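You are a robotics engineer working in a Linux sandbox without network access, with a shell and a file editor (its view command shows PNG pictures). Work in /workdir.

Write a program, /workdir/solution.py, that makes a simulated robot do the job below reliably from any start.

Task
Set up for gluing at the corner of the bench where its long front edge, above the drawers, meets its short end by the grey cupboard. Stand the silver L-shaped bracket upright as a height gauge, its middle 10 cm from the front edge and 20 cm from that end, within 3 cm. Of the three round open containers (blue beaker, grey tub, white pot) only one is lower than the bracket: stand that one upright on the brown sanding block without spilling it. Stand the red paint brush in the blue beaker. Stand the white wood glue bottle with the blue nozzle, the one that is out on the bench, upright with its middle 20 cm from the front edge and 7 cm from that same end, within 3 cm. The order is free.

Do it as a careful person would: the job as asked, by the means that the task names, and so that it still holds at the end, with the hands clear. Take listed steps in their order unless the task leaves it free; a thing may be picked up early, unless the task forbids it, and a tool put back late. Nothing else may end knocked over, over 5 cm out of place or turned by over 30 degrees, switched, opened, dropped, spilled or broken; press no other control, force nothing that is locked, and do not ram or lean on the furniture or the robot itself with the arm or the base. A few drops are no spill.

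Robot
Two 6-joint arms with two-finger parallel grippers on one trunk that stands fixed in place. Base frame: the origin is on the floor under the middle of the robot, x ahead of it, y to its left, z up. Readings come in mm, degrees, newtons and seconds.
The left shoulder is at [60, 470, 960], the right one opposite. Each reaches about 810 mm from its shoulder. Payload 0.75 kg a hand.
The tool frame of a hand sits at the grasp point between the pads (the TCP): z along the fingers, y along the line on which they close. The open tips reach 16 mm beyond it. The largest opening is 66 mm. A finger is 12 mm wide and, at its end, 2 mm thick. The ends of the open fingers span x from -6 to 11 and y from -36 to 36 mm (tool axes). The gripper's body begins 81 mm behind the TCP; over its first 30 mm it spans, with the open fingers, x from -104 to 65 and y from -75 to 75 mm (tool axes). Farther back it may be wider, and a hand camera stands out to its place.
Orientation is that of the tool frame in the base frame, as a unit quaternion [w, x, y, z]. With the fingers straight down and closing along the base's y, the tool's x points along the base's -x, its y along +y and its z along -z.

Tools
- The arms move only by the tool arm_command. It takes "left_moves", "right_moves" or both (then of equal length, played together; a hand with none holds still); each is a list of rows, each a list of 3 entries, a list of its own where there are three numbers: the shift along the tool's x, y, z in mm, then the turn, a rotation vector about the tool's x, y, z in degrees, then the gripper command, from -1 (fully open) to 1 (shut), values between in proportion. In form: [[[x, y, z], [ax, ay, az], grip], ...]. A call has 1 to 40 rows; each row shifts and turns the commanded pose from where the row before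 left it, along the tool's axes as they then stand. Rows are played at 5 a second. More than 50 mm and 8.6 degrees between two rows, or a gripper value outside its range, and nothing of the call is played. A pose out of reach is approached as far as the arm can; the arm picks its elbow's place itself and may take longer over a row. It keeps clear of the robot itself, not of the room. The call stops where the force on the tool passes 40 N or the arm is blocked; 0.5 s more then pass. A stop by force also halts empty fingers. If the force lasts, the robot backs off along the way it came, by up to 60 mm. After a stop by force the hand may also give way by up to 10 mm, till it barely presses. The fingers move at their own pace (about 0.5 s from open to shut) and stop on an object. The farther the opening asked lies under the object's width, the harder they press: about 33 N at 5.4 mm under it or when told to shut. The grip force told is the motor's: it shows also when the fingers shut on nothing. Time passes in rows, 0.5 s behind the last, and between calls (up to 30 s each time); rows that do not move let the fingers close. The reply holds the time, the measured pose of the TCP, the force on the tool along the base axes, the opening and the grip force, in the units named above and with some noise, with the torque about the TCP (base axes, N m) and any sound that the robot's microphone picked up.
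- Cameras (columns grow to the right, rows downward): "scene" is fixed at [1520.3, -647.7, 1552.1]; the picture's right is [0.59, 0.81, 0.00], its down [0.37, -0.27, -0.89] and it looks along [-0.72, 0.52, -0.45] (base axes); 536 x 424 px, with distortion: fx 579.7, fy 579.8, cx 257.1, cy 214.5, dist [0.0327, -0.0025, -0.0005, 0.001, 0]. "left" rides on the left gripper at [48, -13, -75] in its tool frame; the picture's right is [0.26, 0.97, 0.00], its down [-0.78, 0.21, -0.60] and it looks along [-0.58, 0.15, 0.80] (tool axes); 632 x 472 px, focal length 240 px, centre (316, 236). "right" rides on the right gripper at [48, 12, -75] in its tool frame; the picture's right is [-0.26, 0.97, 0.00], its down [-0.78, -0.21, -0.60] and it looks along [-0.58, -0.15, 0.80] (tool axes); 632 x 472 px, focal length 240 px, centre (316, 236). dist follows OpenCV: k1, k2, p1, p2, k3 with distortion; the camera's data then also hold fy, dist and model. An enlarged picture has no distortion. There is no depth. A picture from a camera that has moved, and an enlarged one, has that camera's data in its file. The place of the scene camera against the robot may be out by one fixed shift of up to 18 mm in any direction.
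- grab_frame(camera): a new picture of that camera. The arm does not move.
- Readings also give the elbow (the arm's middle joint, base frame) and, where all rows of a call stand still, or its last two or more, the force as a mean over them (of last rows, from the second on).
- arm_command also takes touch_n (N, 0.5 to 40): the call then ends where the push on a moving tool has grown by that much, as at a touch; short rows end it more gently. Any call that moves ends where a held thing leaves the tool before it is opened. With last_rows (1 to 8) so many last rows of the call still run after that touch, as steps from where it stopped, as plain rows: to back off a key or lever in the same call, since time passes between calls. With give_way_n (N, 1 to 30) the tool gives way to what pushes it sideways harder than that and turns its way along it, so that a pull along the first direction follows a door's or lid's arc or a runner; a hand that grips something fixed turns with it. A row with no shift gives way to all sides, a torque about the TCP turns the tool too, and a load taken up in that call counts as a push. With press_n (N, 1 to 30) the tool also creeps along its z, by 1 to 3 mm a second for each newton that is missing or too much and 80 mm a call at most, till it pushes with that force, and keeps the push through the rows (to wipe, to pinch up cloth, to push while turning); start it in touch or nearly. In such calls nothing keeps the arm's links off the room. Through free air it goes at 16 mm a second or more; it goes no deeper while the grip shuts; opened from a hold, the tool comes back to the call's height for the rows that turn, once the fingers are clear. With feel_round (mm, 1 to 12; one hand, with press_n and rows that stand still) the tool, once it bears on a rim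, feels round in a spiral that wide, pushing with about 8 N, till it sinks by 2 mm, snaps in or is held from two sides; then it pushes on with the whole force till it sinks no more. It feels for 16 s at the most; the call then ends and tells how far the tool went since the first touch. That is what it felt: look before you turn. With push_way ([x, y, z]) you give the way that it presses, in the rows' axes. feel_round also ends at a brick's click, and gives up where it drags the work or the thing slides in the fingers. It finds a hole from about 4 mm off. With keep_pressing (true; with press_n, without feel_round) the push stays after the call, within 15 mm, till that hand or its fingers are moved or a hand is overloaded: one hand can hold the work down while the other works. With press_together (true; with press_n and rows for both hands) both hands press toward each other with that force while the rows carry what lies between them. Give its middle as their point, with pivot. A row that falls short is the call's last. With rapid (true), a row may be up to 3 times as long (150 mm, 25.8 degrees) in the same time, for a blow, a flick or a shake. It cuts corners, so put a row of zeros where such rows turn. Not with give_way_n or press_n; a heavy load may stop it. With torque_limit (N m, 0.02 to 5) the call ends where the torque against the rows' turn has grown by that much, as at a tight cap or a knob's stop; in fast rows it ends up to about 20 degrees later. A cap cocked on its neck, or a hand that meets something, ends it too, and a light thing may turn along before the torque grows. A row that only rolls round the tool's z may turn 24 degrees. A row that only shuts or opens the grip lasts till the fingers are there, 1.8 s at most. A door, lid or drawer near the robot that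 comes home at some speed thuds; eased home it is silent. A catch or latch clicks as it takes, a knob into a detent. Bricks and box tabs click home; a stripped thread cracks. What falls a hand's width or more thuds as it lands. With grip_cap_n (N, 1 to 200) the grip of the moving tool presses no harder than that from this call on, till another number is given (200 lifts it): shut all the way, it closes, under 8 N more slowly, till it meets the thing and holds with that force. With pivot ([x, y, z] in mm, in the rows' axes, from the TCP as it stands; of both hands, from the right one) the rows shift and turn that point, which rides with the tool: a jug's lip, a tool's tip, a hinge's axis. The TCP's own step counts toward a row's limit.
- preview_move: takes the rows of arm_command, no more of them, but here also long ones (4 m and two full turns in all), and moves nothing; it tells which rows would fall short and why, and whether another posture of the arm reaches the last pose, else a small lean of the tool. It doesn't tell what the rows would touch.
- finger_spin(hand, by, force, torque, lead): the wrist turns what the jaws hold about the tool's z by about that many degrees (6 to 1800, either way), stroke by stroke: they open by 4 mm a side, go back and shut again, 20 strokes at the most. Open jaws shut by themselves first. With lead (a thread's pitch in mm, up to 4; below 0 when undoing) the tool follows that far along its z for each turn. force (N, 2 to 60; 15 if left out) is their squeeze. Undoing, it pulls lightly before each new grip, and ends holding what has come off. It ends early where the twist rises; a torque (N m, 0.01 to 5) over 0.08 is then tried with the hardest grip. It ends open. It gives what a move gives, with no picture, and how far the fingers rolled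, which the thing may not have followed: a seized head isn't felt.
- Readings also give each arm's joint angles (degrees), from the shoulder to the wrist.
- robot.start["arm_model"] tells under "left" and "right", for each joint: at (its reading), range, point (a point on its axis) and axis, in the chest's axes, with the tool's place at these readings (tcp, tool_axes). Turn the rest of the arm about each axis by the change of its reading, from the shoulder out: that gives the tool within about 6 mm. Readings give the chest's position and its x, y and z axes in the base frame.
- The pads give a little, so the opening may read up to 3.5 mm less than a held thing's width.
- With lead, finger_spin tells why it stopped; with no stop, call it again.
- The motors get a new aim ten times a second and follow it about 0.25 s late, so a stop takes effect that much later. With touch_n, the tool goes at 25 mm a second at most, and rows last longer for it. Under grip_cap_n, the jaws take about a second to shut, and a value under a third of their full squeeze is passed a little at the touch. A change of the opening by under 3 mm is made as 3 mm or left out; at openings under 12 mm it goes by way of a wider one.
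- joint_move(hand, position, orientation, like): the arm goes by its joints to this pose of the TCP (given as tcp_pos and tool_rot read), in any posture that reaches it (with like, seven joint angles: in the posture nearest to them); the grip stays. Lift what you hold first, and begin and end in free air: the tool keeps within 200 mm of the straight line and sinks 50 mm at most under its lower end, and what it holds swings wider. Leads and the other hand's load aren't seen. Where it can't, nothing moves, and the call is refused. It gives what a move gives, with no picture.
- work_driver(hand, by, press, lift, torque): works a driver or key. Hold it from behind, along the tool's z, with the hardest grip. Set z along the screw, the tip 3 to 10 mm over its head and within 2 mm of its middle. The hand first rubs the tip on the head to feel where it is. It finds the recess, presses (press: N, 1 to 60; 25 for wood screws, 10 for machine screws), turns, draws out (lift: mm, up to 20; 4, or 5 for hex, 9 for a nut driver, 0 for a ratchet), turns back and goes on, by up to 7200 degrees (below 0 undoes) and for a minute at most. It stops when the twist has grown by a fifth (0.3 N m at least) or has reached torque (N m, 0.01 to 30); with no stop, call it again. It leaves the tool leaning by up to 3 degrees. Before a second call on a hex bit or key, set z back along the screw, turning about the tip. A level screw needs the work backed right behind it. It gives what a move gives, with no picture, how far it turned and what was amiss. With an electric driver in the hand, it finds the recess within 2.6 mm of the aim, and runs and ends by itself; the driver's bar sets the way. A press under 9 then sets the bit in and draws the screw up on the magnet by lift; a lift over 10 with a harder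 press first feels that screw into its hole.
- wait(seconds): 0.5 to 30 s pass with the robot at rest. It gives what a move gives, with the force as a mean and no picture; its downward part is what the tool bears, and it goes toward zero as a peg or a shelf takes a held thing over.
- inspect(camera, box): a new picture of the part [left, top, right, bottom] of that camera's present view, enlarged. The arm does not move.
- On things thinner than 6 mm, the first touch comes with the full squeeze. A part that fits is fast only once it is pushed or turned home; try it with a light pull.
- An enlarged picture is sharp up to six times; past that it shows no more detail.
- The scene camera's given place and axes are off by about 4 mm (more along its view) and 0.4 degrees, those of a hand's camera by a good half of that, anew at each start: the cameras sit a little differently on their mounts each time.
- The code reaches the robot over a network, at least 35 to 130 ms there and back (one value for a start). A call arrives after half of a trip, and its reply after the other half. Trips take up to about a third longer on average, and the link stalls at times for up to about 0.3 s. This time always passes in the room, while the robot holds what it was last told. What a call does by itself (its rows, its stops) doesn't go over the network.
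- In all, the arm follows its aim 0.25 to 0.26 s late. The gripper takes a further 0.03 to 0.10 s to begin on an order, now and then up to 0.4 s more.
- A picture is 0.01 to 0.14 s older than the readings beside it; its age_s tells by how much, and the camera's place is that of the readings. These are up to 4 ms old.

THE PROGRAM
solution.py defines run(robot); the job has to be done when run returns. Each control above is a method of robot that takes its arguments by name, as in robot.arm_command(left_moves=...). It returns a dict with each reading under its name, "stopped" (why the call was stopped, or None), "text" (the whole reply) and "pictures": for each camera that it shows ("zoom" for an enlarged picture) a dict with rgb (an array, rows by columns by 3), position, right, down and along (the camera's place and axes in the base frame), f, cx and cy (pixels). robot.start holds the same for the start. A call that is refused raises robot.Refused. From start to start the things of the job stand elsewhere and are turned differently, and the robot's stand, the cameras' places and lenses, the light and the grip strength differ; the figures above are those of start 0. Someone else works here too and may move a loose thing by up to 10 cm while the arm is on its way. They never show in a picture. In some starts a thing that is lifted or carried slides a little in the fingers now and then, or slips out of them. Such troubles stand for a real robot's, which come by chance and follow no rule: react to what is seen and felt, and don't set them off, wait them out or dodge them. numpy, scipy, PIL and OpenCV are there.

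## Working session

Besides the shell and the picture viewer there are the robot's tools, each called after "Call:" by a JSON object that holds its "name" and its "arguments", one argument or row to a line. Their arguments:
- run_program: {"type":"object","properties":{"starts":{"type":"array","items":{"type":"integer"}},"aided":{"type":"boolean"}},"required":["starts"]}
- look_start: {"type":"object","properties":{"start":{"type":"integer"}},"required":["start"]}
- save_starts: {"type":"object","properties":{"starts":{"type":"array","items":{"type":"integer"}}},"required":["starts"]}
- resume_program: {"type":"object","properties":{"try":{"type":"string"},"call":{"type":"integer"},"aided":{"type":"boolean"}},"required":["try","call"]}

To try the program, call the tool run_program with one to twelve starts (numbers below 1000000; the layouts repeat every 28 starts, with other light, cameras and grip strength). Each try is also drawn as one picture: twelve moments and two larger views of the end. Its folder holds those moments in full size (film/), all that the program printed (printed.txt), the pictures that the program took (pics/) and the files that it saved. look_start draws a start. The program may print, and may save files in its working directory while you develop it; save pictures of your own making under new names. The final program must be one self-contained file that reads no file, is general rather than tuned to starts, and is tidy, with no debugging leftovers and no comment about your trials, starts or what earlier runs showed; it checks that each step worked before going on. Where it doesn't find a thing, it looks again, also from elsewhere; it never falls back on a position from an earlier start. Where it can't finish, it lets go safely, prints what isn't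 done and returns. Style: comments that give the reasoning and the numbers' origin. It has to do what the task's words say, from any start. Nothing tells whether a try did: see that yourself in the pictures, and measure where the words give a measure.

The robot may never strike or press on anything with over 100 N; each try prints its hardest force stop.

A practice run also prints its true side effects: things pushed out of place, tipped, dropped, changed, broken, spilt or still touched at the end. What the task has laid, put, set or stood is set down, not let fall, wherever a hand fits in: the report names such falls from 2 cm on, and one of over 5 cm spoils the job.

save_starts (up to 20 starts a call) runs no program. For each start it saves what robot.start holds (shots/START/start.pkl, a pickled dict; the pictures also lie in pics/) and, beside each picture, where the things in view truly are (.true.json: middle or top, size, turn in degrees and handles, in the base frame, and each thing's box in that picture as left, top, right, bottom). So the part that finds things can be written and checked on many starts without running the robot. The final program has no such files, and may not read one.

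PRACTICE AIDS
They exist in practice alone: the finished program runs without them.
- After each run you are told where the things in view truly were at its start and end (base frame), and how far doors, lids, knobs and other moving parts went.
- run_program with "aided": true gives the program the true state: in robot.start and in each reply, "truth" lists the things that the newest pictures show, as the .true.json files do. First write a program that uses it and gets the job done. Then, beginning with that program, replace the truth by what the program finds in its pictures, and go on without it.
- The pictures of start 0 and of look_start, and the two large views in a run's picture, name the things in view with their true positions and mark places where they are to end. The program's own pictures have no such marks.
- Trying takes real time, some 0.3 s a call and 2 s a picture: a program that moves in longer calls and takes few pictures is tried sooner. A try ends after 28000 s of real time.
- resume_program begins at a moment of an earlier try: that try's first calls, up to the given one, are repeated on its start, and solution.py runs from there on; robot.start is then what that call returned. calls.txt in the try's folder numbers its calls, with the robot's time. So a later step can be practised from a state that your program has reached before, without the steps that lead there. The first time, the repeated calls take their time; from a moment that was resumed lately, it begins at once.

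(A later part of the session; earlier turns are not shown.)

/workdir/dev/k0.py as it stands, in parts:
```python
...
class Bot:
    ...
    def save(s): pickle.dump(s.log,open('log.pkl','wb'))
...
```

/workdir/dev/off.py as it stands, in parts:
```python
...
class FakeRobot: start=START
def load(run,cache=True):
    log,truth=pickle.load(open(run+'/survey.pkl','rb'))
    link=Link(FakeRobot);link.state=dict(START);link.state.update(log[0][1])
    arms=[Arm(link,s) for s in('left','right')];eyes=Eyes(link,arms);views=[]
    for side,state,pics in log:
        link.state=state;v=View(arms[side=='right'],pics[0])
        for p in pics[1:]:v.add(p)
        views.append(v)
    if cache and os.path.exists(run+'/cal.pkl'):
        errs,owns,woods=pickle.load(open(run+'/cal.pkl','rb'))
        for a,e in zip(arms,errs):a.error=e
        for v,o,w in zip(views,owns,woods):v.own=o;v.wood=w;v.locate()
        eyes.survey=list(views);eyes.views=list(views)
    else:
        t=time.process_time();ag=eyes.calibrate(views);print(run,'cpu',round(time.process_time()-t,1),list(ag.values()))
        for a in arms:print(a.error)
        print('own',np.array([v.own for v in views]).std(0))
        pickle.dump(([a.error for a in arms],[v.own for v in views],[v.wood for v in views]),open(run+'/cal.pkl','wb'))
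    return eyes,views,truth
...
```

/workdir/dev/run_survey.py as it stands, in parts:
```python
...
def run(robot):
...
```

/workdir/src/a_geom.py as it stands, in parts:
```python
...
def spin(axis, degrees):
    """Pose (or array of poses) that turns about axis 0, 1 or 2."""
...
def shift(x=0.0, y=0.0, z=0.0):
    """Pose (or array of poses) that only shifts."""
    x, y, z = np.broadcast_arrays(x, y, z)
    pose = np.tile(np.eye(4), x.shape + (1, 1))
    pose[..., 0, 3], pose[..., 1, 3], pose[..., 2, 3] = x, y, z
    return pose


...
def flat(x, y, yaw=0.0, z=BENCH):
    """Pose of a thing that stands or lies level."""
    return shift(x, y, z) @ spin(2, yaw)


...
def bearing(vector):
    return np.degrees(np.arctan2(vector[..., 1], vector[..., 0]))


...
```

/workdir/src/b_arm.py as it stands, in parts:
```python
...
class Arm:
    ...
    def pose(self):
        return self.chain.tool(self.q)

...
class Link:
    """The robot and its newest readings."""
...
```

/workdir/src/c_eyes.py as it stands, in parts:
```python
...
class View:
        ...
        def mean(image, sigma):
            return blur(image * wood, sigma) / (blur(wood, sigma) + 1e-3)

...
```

View /workdir/dev/a.png

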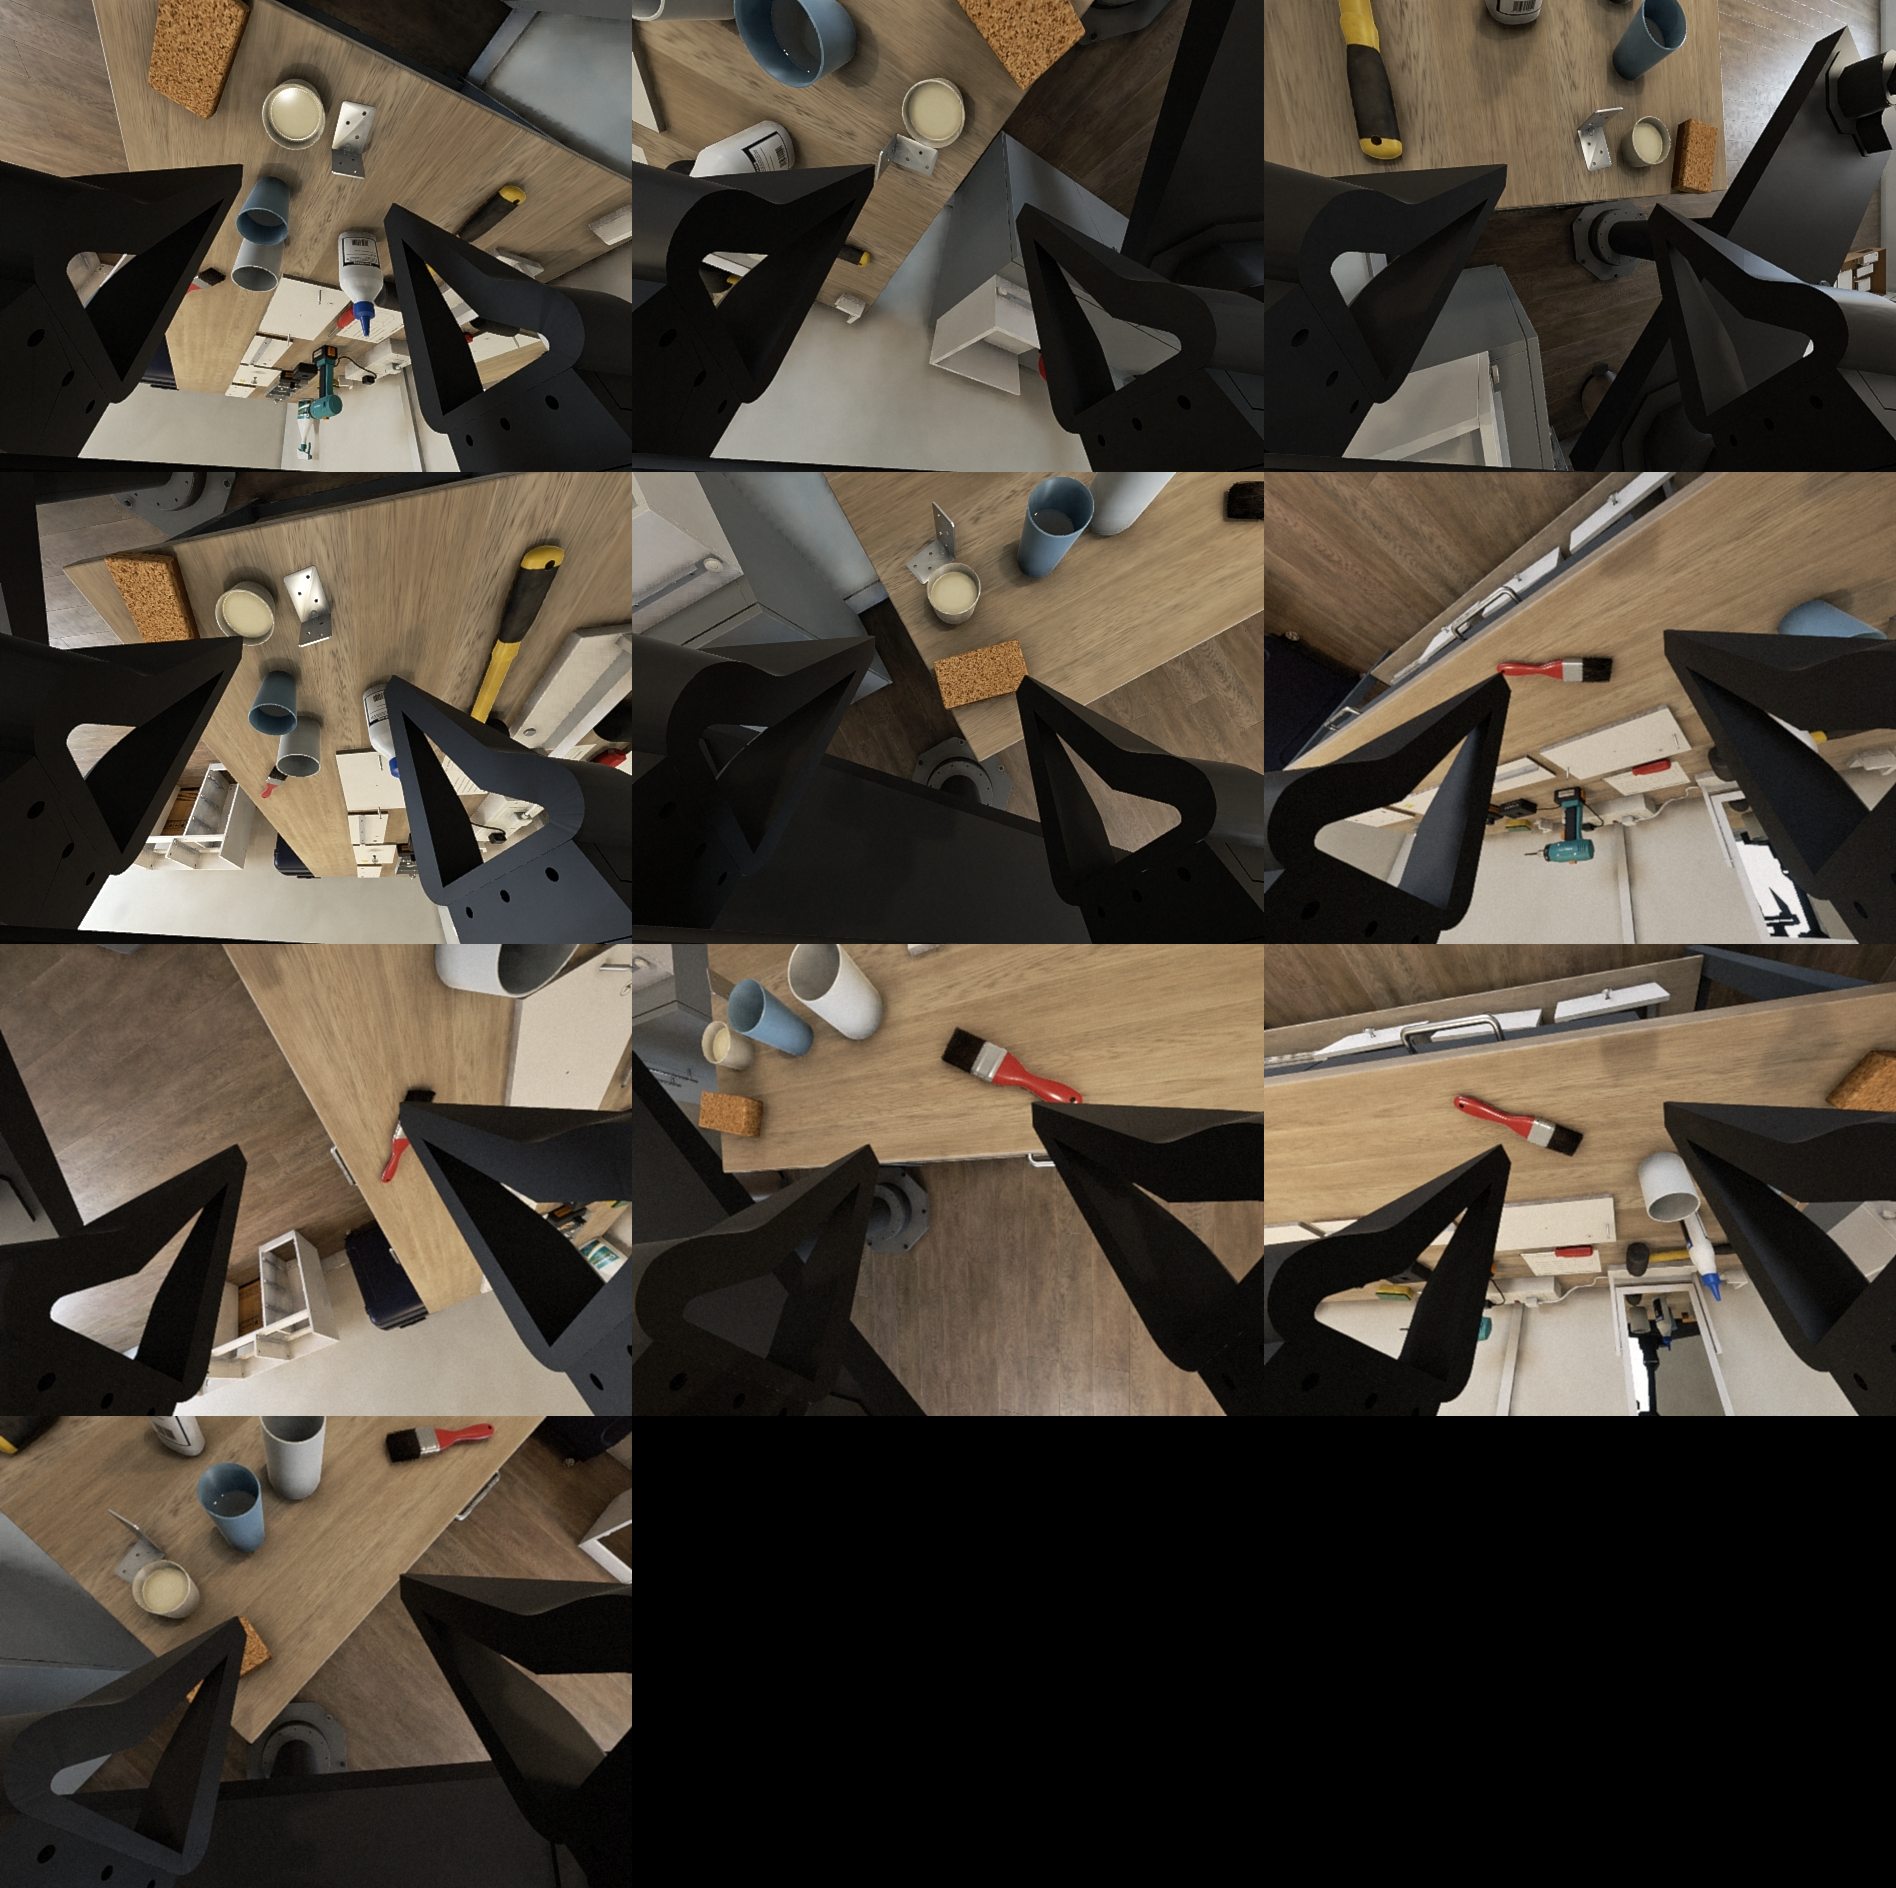

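```bash
cd /workdir && cat > dev/v2.py <<'EOF'
exec(open('/workdir/dev/off.py').read().split("if __name__")[0])
from PIL import Image
# resample a view on a plane through the thing, in the thing's frame, with a 10 mm grid
def onplane(v,P,w,h,pitch=.25):
    out=np.zeros((int(h/pitch),int(w/pitch),3),np.uint8)
    E=np.linalg.inv(v.pose)[:3]@P@np.array([[pitch,0,-w/2],[0,-pitch,h/2],[0,0,0],[0,0,1]])
    for lens,im in v.pictures:
        l=cv2.warpPerspective(im,lens@E,out.shape[1::-1],flags=cv2.INTER_CUBIC|cv2.WARP_INVERSE_MAP);m=l[...,3]>250;out[m]=l[m][:,:3]
    for x in np.arange(-(w//20)*10,w/2,10):
        for y in np.arange(-(h//20)*10,h/2,10):cv2.circle(out,(int((x+w/2)/pitch),int((h/2-y)/pitch)),1 if x or y else 3,(0,255,0),-1)
    return out
def tp(t):return flat(*t['centre'][:2],t['yaw'])
if __name__=='__main__':
    eyes,views,truth=load('runs/009_start2')
    for k in('paint brush','glue bottle','angle bracket','glue pot','water beaker','sanding block','glue tub'):print(k,truth[k]['centre'],truth[k]['size'],truth[k]['yaw'],truth[k].get('tilt'))
    B=tp(truth['paint brush'])
    r1=np.hstack([onplane(views[7],B@shift(z=7),200,60),onplane(views[8],B@shift(z=7),200,60)])
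    def facing(v,t,h):
        c=np.array(t['centre']);return flat(c[0],c[1],bearing(c-v.pose[:3,3])-90)@shift(z=h)@spin(0,90)
    r2=np.hstack([onplane(views[0],facing(views[0],truth['glue bottle'],100),100,200),onplane(views[8],facing(views[8],truth['glue bottle'],100),100,200),
       np.vstack([onplane(views[0],tp(truth['angle bracket'])@shift(z=2.5),100,100),onplane(views[0],tp(truth['glue pot'])@shift(z=40),100,100)]),
       np.vstack([onplane(views[4],tp(truth['water beaker'])@shift(z=80),100,100),onplane(views[7],tp(truth['glue tub'])@shift(z=85),100,100)])])
    Image.fromarray(np.vstack([r1,r2])).save('dev/a.png')
EOF
python3 dev/v2.py
```

```text
paint brush [690.0, -266.0, 857.0] [176.0, 41.0, 13.0] 102.0 0
glue bottle [685.0, 125.0, 937.0] [66.0, 42.0, 175.0] 62.0 0
angle bracket [498.0, 180.0, 880.0] [60.0, 40.0, 60.0] 145.0 0
glue pot [448.0, 129.0, 870.0] [66.0, 64.0, 40.0] -44.0 0
water beaker [539.0, 38.0, 890.0] [68.0, 66.0, 80.0] 159.0 0
sanding block [358.0, 67.0, 865.0] [110.0, 62.0, 30.0] 121.0 0Traceback (most recent call last):
  File "/workdir/dev/v2.py", line 15, in <module>
    for k in('paint brush','glue bottle','angle bracket','glue pot','water beaker','sanding block','glue tub'):print(k,truth[k]['centre'],truth[k]['size'],truth[k]['yaw'],truth[k].get('tilt'))
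                                                                                                                       ~~~~~^^^
KeyError: 'glue tub'
```

View /workdir/dev/a.png

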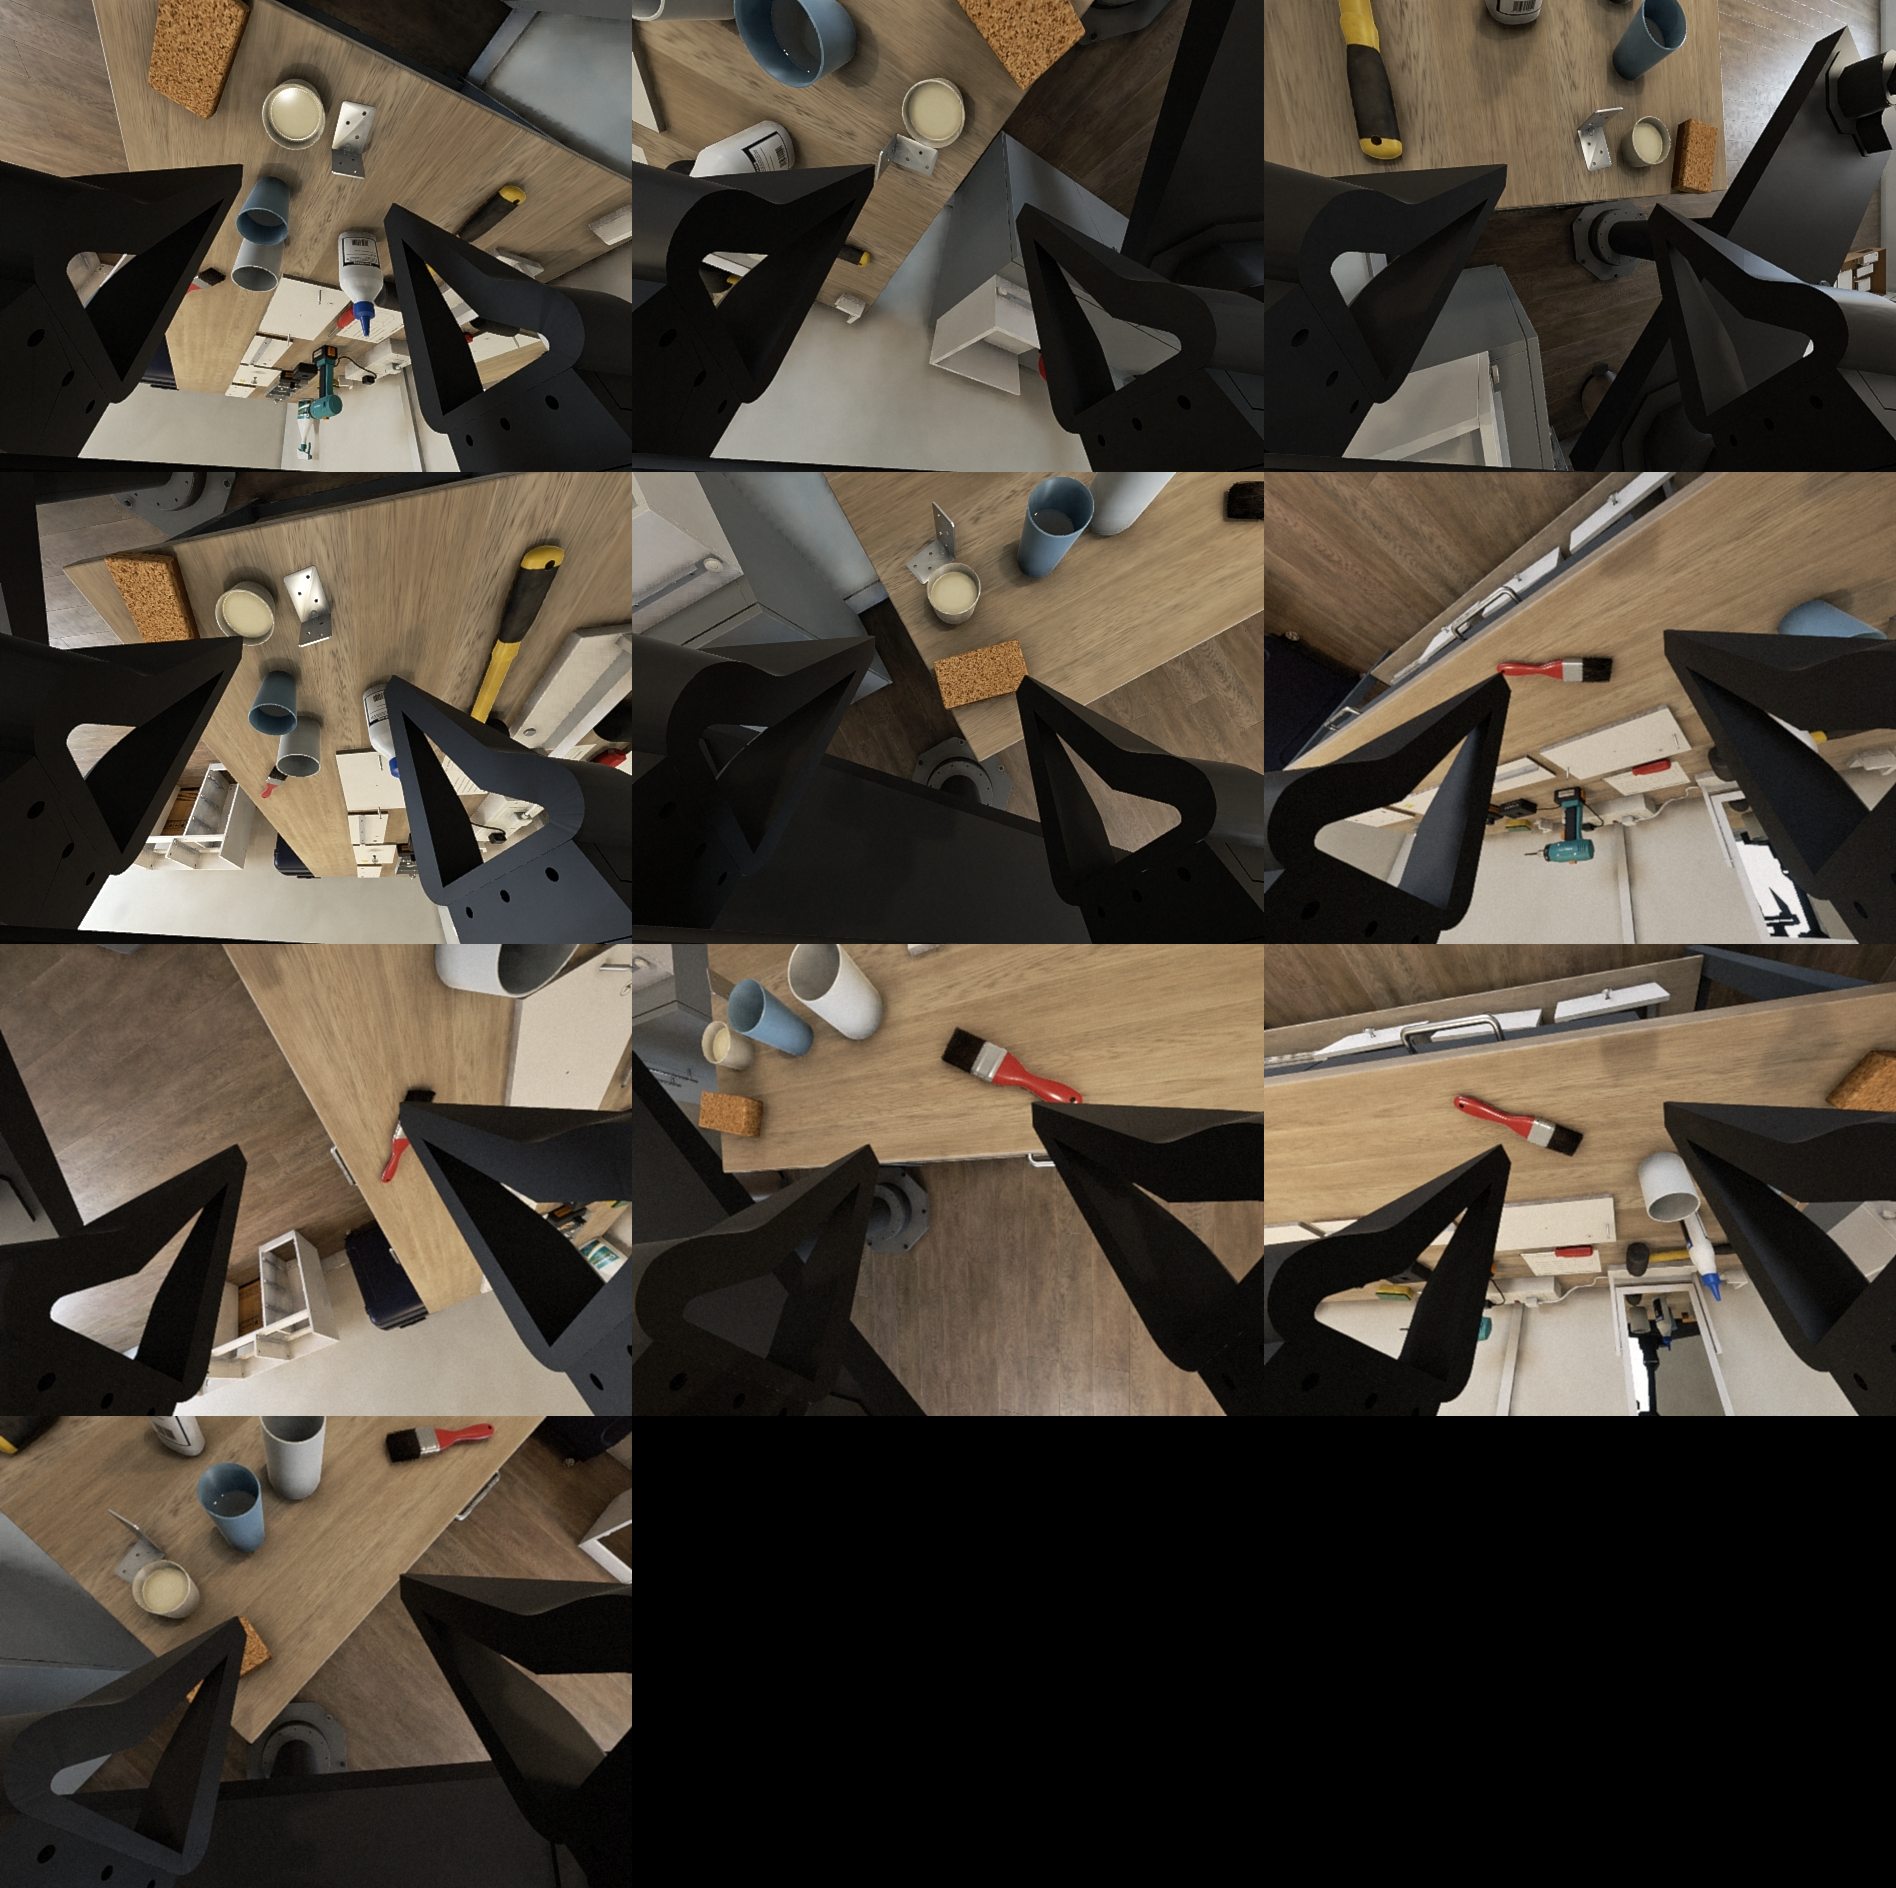

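```bash
cd /workdir && python3 - <<'EOF'
s=open('dev/off.py').read()
s=s.replace("    link=Link(FakeRobot)","""    c=np.array(truth['workbench top']['top' if 'top' in truth['workbench top'] else 'centre'][:2]);U=np.array([1,1])/2**.5;V=np.array([1,-1])/2**.5
    truth['corner']=c-400*U-900*V;truth['glue tub']=dict(centre=[*(truth['corner']+218*U+319*V),893],yaw=0,size=[76,76,85])
    link=Link(FakeRobot)""")
open('dev/off.py','w').write(s)
EOF
rm dev/a.png; python3 dev/v2.py | tail -1
```

```text
Traceback (most recent call last):
  File "/workdir/dev/v2.py", line 14, in <module>
    eyes,views,truth=load('runs/009_start2')
                     ~~~~^^^^^^^^^^^^^^^^^^^
  File "<string>", line 9, in load
KeyError: 'workbench top'
```

View /workdir/dev/a.png

```text
The path /workdir/dev/a.png does not exist. Please provide a valid path.
```

```bash
cd /workdir && python3 - <<'EOF'
import json,glob
s=open('dev/off.py').read()
s=s.replace("""    c=np.array(truth['workbench top']""","""    truth={**start_truth(int(run.split('start')[-1])%28),**truth}
    c=np.array(truth['workbench top']""")
s=s.replace("def load(","""def start_truth(n):
    import json;out={}
    for f in glob.glob(f'/workdir/shots/{n}/pics/*.true.json'):
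        d=json.load(open(f));d=d['things'] if isinstance(d,dict) and 'things' in d else d
        out.update({t['name']:t for t in d})
    return out
def load(""")
open('dev/off.py','w').write(s)
EOF
head -c 400 shots/2/pics/000_right.true.json; python3 dev/v2.py | tail -1
```

```text
{"time_s": 0.0, "things": [{"name": "angle bracket", "centre": [498.0, 180.0, 880.0], "size": [60.0, 40.0, 60.0], "yaw": 145.0, "tilt": 0, "foot_top_z": [850.0, 910.0]}, {"name": "workbench top", "top": [1168.0, -317.0, 850.0], "size": [770.0, 1770.0], "yaw": -135.0}, {"name": "glue pot", "centre": [448.0, 129.0, 870.0], "size": [66.0, 64.0, 40.0], "yaw": -44.0, "tilt": 0, "foot_top_z": [850.0, 89glue tub [np.float64(628.4775259546643), np.float64(-34.86439430656762), 893] [76, 76, 85] 0 None
```

View /workdir/dev/a.png

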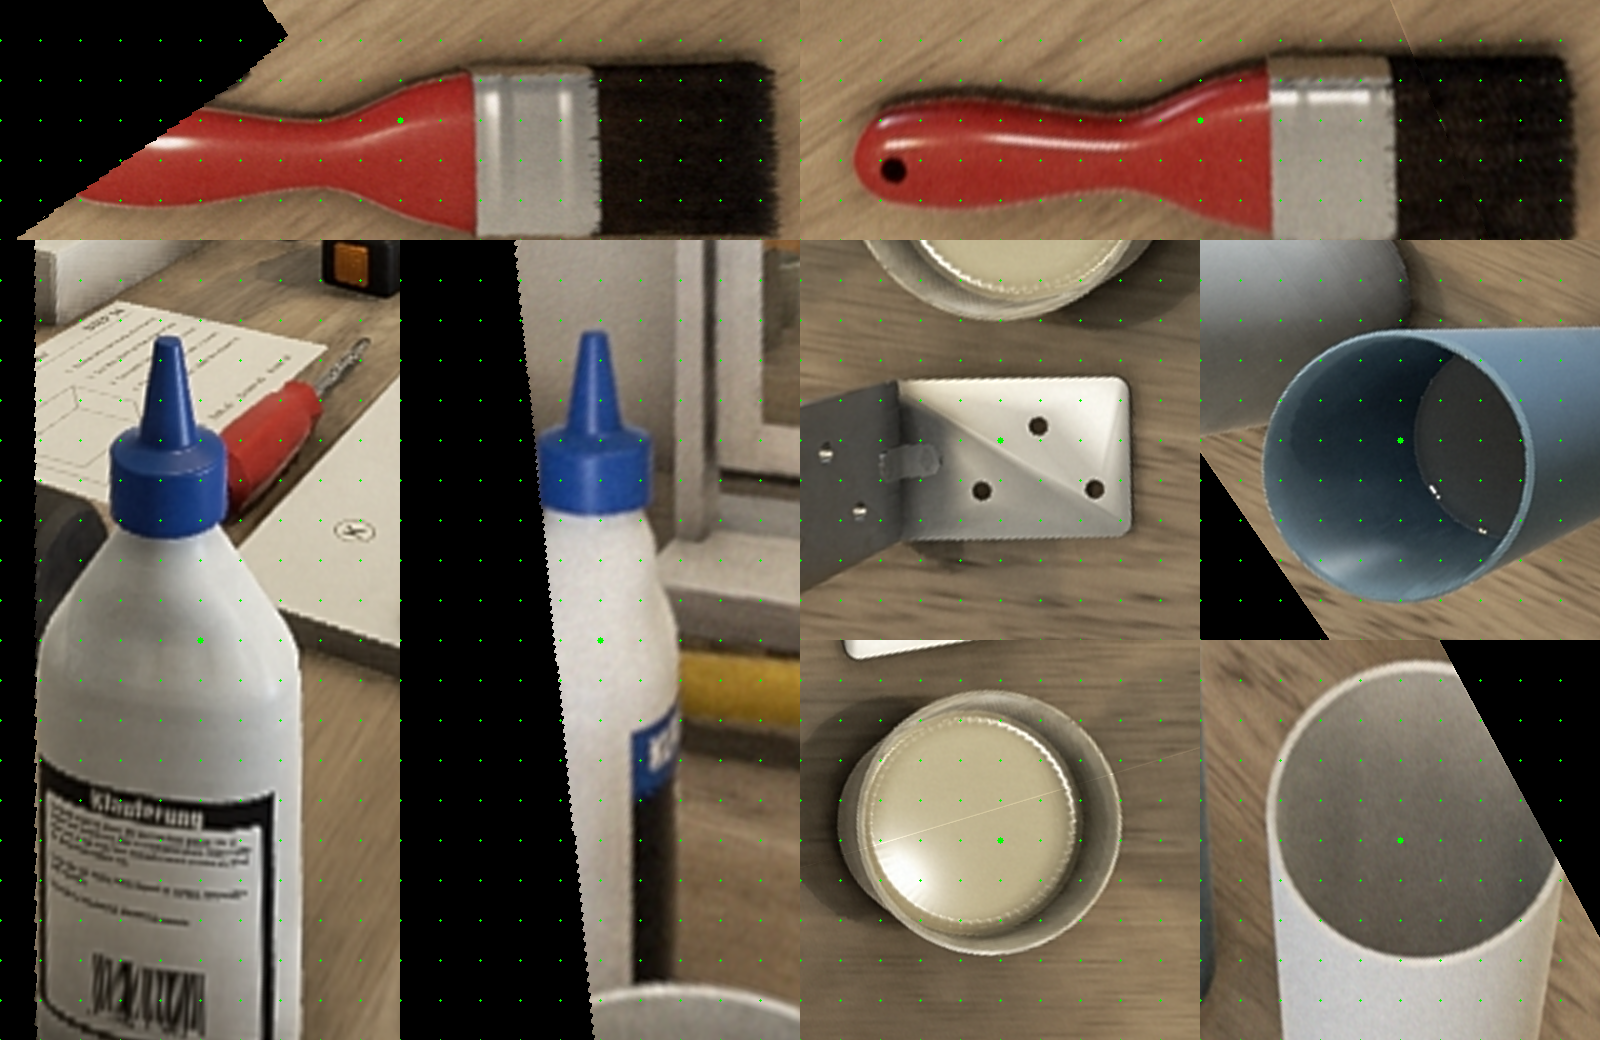

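```bash
cd /workdir && python3 - <<'EOF'
import pickle
for n in (0,2,4,9):
    s=pickle.load(open(f'shots/{n}/start.pkl','rb'));print(n,s['chest position'],s['chest axes'],s['arm_model']['left']['point'][:2],s['arm_model']['right']['point'][:2])
log,_=pickle.load(open('runs/009_start2/survey.pkl','rb'))
for l in log[::3]:print(l[1]['chest position'],l[1]['chest axes'])
print(log[0][2][1].keys(),[(p['f'],p['cx'],p['cy']) for p in log[0][2]])
EOF
sed -n 80,130p dev/ba.py
```

```text
0 [-0.0, -0.1, 960.0] [[1.0, 0.0002, 0.0], [-0.0002, 1.0, 0.0], [0.0, 0.0, 1.0]] [[60.0, 470.0, -48.1], [60.0, 470.0, 0.0]] [[60.0, -470.0, -48.0], [60.0, -470.0, 0.0]]
2 [0.1, -0.0, 960.1] [[1.0, 0.0002, 0.0], [-0.0002, 1.0, 0.0], [0.0, 0.0, 1.0]] [[60.0, 470.0, -48.1], [60.0, 470.0, 0.0]] [[60.0, -470.0, -48.0], [60.0, -470.0, 0.0]]
4 [-0.0, -0.0, 960.1] [[1.0, 0.0, 0.0], [0.0, 1.0, 0.0], [0.0, 0.0, 1.0]] [[60.0, 470.0, -48.0], [60.0, 470.0, 0.0]] [[60.0, -470.0, -48.1], [60.0, -470.0, 0.0]]
9 [-0.1, -0.2, 960.0] [[1.0, 0.0002, 0.0], [-0.0002, 1.0, 0.0], [0.0, 0.0, 1.0]] [[60.0, 470.0, -48.0], [60.0, 470.0, 0.0]] [[60.0, -470.0, -48.1], [60.0, -470.0, 0.0]]
[0.1, -0.0, 960.1] [[1.0, 0.0, 0.0], [0.0, 1.0, 0.0], [0.0, 0.0, 1.0]]
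[0.1, -0.0, 960.1] [[1.0, 0.0, 0.0], [0.0, 1.0, 0.0], [0.0, 0.0, 1.0]]
[0.1, -0.0, 960.1] [[1.0, 0.0, 0.0], [0.0, 1.0, 0.0], [0.0, 0.0, 1.0]]
[0.1, -0.0, 960.1] [[1.0, 0.0, 0.0], [0.0, 1.0, 0.0], [0.0, 0.0, 1.0]]
dict_keys(['position', 'right', 'down', 'along', 'f', 'cx', 'cy', 'age_s', 'rgb']) [(240.0, 316.0, 236.0), (480.0, 316.0, 172.0), (480.0, 592.0, 472.0), (480.0, 40.0, 472.0)]
            if not len(ra):continue
            Xa,Ja,ha=hit(a,ra);Xb,Jb,hb=hit(b,rb);r=Xa-Xb;J=np.concatenate([Ja,-Jb],2);J[:,:,[2,8]]-=r[:,:,None]/(ha+hb)
            e=(r*r).sum(1);E.append(e);w=1/(1+e/sc**2)**2/max(sc,.7)**2
            k=np.r_[6*idx[id(a)]+np.arange(6),6*idx[id(b)]+np.arange(6)]
            H[np.ix_(k,k)]+=np.einsum('n,nij,nik->jk',w,J,J);g[k]+=np.einsum('n,nij,ni->j',w,J,r)
        x=np.r_[th['left'],th['right'],np.concatenate([s.own for s in shots])]
        sd=np.r_[pri,pri,np.concatenate([[10]*3+[.4]*3 if s.cam=='scene' else [own[0]]*3+[own[1]]*3 for s in shots])]
        x=x-np.linalg.solve(A.T@H@A+np.diag(sd**-2.),A.T@g+x/sd**2)
        th['left'],th['right']=x[:NP],x[NP:2*NP]
        for i,s in enumerate(shots):s.own=x[2*NP+6*i:][:6]
    for s in shots:place(s,th)
    E=np.sqrt(np.concatenate(E));return len(E),np.median(E),(E<1).mean()
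def load(d):
    L=pickle.load(open(d+'/log.pkl','rb'))
    sc=[p for p in L if p['cam']=='scene'];o=[p for p in L if p['cam']!='scene']
    return Shot(sc),[Shot(o[i:i+3]) for i in range(0,len(o),3)],L[0]['truth']
if __name__=='__main__':
    S,shots,truth=load(sys.argv[1]);th={h:np.zeros(NP) for h in CH};t=time.time()
    S.grain()
    for s in shots:s.grain()
    ties=[match(s,S,50,48) for s in shots];print(adjust([S]+shots,ties,th,[20,10,10,5,3,2,1,1]),time.time()-t)
    for s in [S]+shots:s.grain()
    ties=[match(s,S,8) for s in shots]
    for i,a in enumerate(shots):
        ov=[(a.M[::8,::8]*b.M[::8,::8]).sum()*(np.linalg.norm(a.pose[:3,3]-b.pose[:3,3])>60) for b in shots]
        for j in np.argsort(ov)[-4:]:ties.append(match(a,shots[j],8))
    print(adjust([S]+shots,ties,th,[3,2,1,1,.7,.7],own=(3,1)),time.time()-t)
    for s in [S]+shots:s.G=s.M=None;s.tiles=None
    pickle.dump((S,shots,ties,th,truth),open(sys.argv[1]+'/ba.pkl','wb'))
    print('scene',S.own)
    for h in th:print(h,th[h][:15]);print(' rms own',np.sqrt(np.mean([s.own**2 for s in shots if s.cam==h],0)))
```

```bash
cd /workdir && python3 - <<'EOF'
import pickle,glob,numpy as np
np.set_printoptions(suppress=True,linewidth=200,precision=2)
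for r in sorted(glob.glob('runs/009*'))[:7]:
    e,o,w=pickle.load(open(r+'/cal.pkl','rb'));w=np.array(w)
    print(r[9:],'r-g',w[:,0]-w[:,1],'g-b',w[:,1]-w[:,2],'l',w.mean(1))
EOF
```

```text
start0 r-g [0.24 0.25 0.25 0.25 0.25 0.19 0.18 0.2  0.19 0.2 ] g-b [0.31 0.31 0.3  0.31 0.31 0.31 0.24 0.31 0.31 0.29] l [4.75 4.73 4.73 4.81 4.8  4.89 4.65 4.78 4.84 4.71]
start10 r-g [0.15 0.18 0.16 0.17 0.18 0.18 0.19 0.21 0.2  0.19] g-b [0.29 0.3  0.32 0.31 0.31 0.35 0.27 0.34 0.34 0.29] l [4.94 4.84 4.93 4.93 4.77 5.04 4.76 4.89 4.95 4.81]
start11 r-g [0.18 0.2  0.19 0.2  0.2  0.15 0.14 0.16 0.15 0.16] g-b [0.27 0.29 0.27 0.28 0.29 0.27 0.19 0.26 0.26 0.24] l [4.9  4.94 4.85 4.96 4.99 4.76 4.59 4.7  4.72 4.6 ]
start12 r-g [0.2  0.22 0.21 0.21 0.21 0.2  0.21 0.23 0.21 0.23] g-b [0.29 0.3  0.29 0.29 0.29 0.28 0.22 0.27 0.28 0.26] l [4.84 4.73 4.81 4.82 4.86 4.96 4.81 4.93 5.01 4.82]
start2 r-g [0.16 0.16 0.16 0.16 0.17 0.18 0.17 0.2  0.18 0.18] g-b [0.24 0.26 0.26 0.24 0.25 0.28 0.21 0.27 0.27 0.24] l [4.74 4.69 4.71 4.68 4.8  4.87 4.7  4.8  4.84 4.69]
start3 r-g [0.19 0.2  0.2  0.19 0.19 0.25 0.23 0.26 0.25 0.26] g-b [0.29 0.27 0.29 0.27 0.27 0.33 0.24 0.31 0.31 0.29] l [4.95 4.83 4.86 4.98 4.94 4.99 4.73 4.8  4.87 4.68]
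start4 r-g [0.17 0.19 0.19 0.2  0.19 0.19 0.18 0.2  0.19 0.18] g-b [0.25 0.27 0.27 0.27 0.27 0.3  0.22 0.28 0.28 0.25] l [4.78 4.65 4.75 4.77 4.69 4.94 4.66 4.79 4.88 4.7 ]
```

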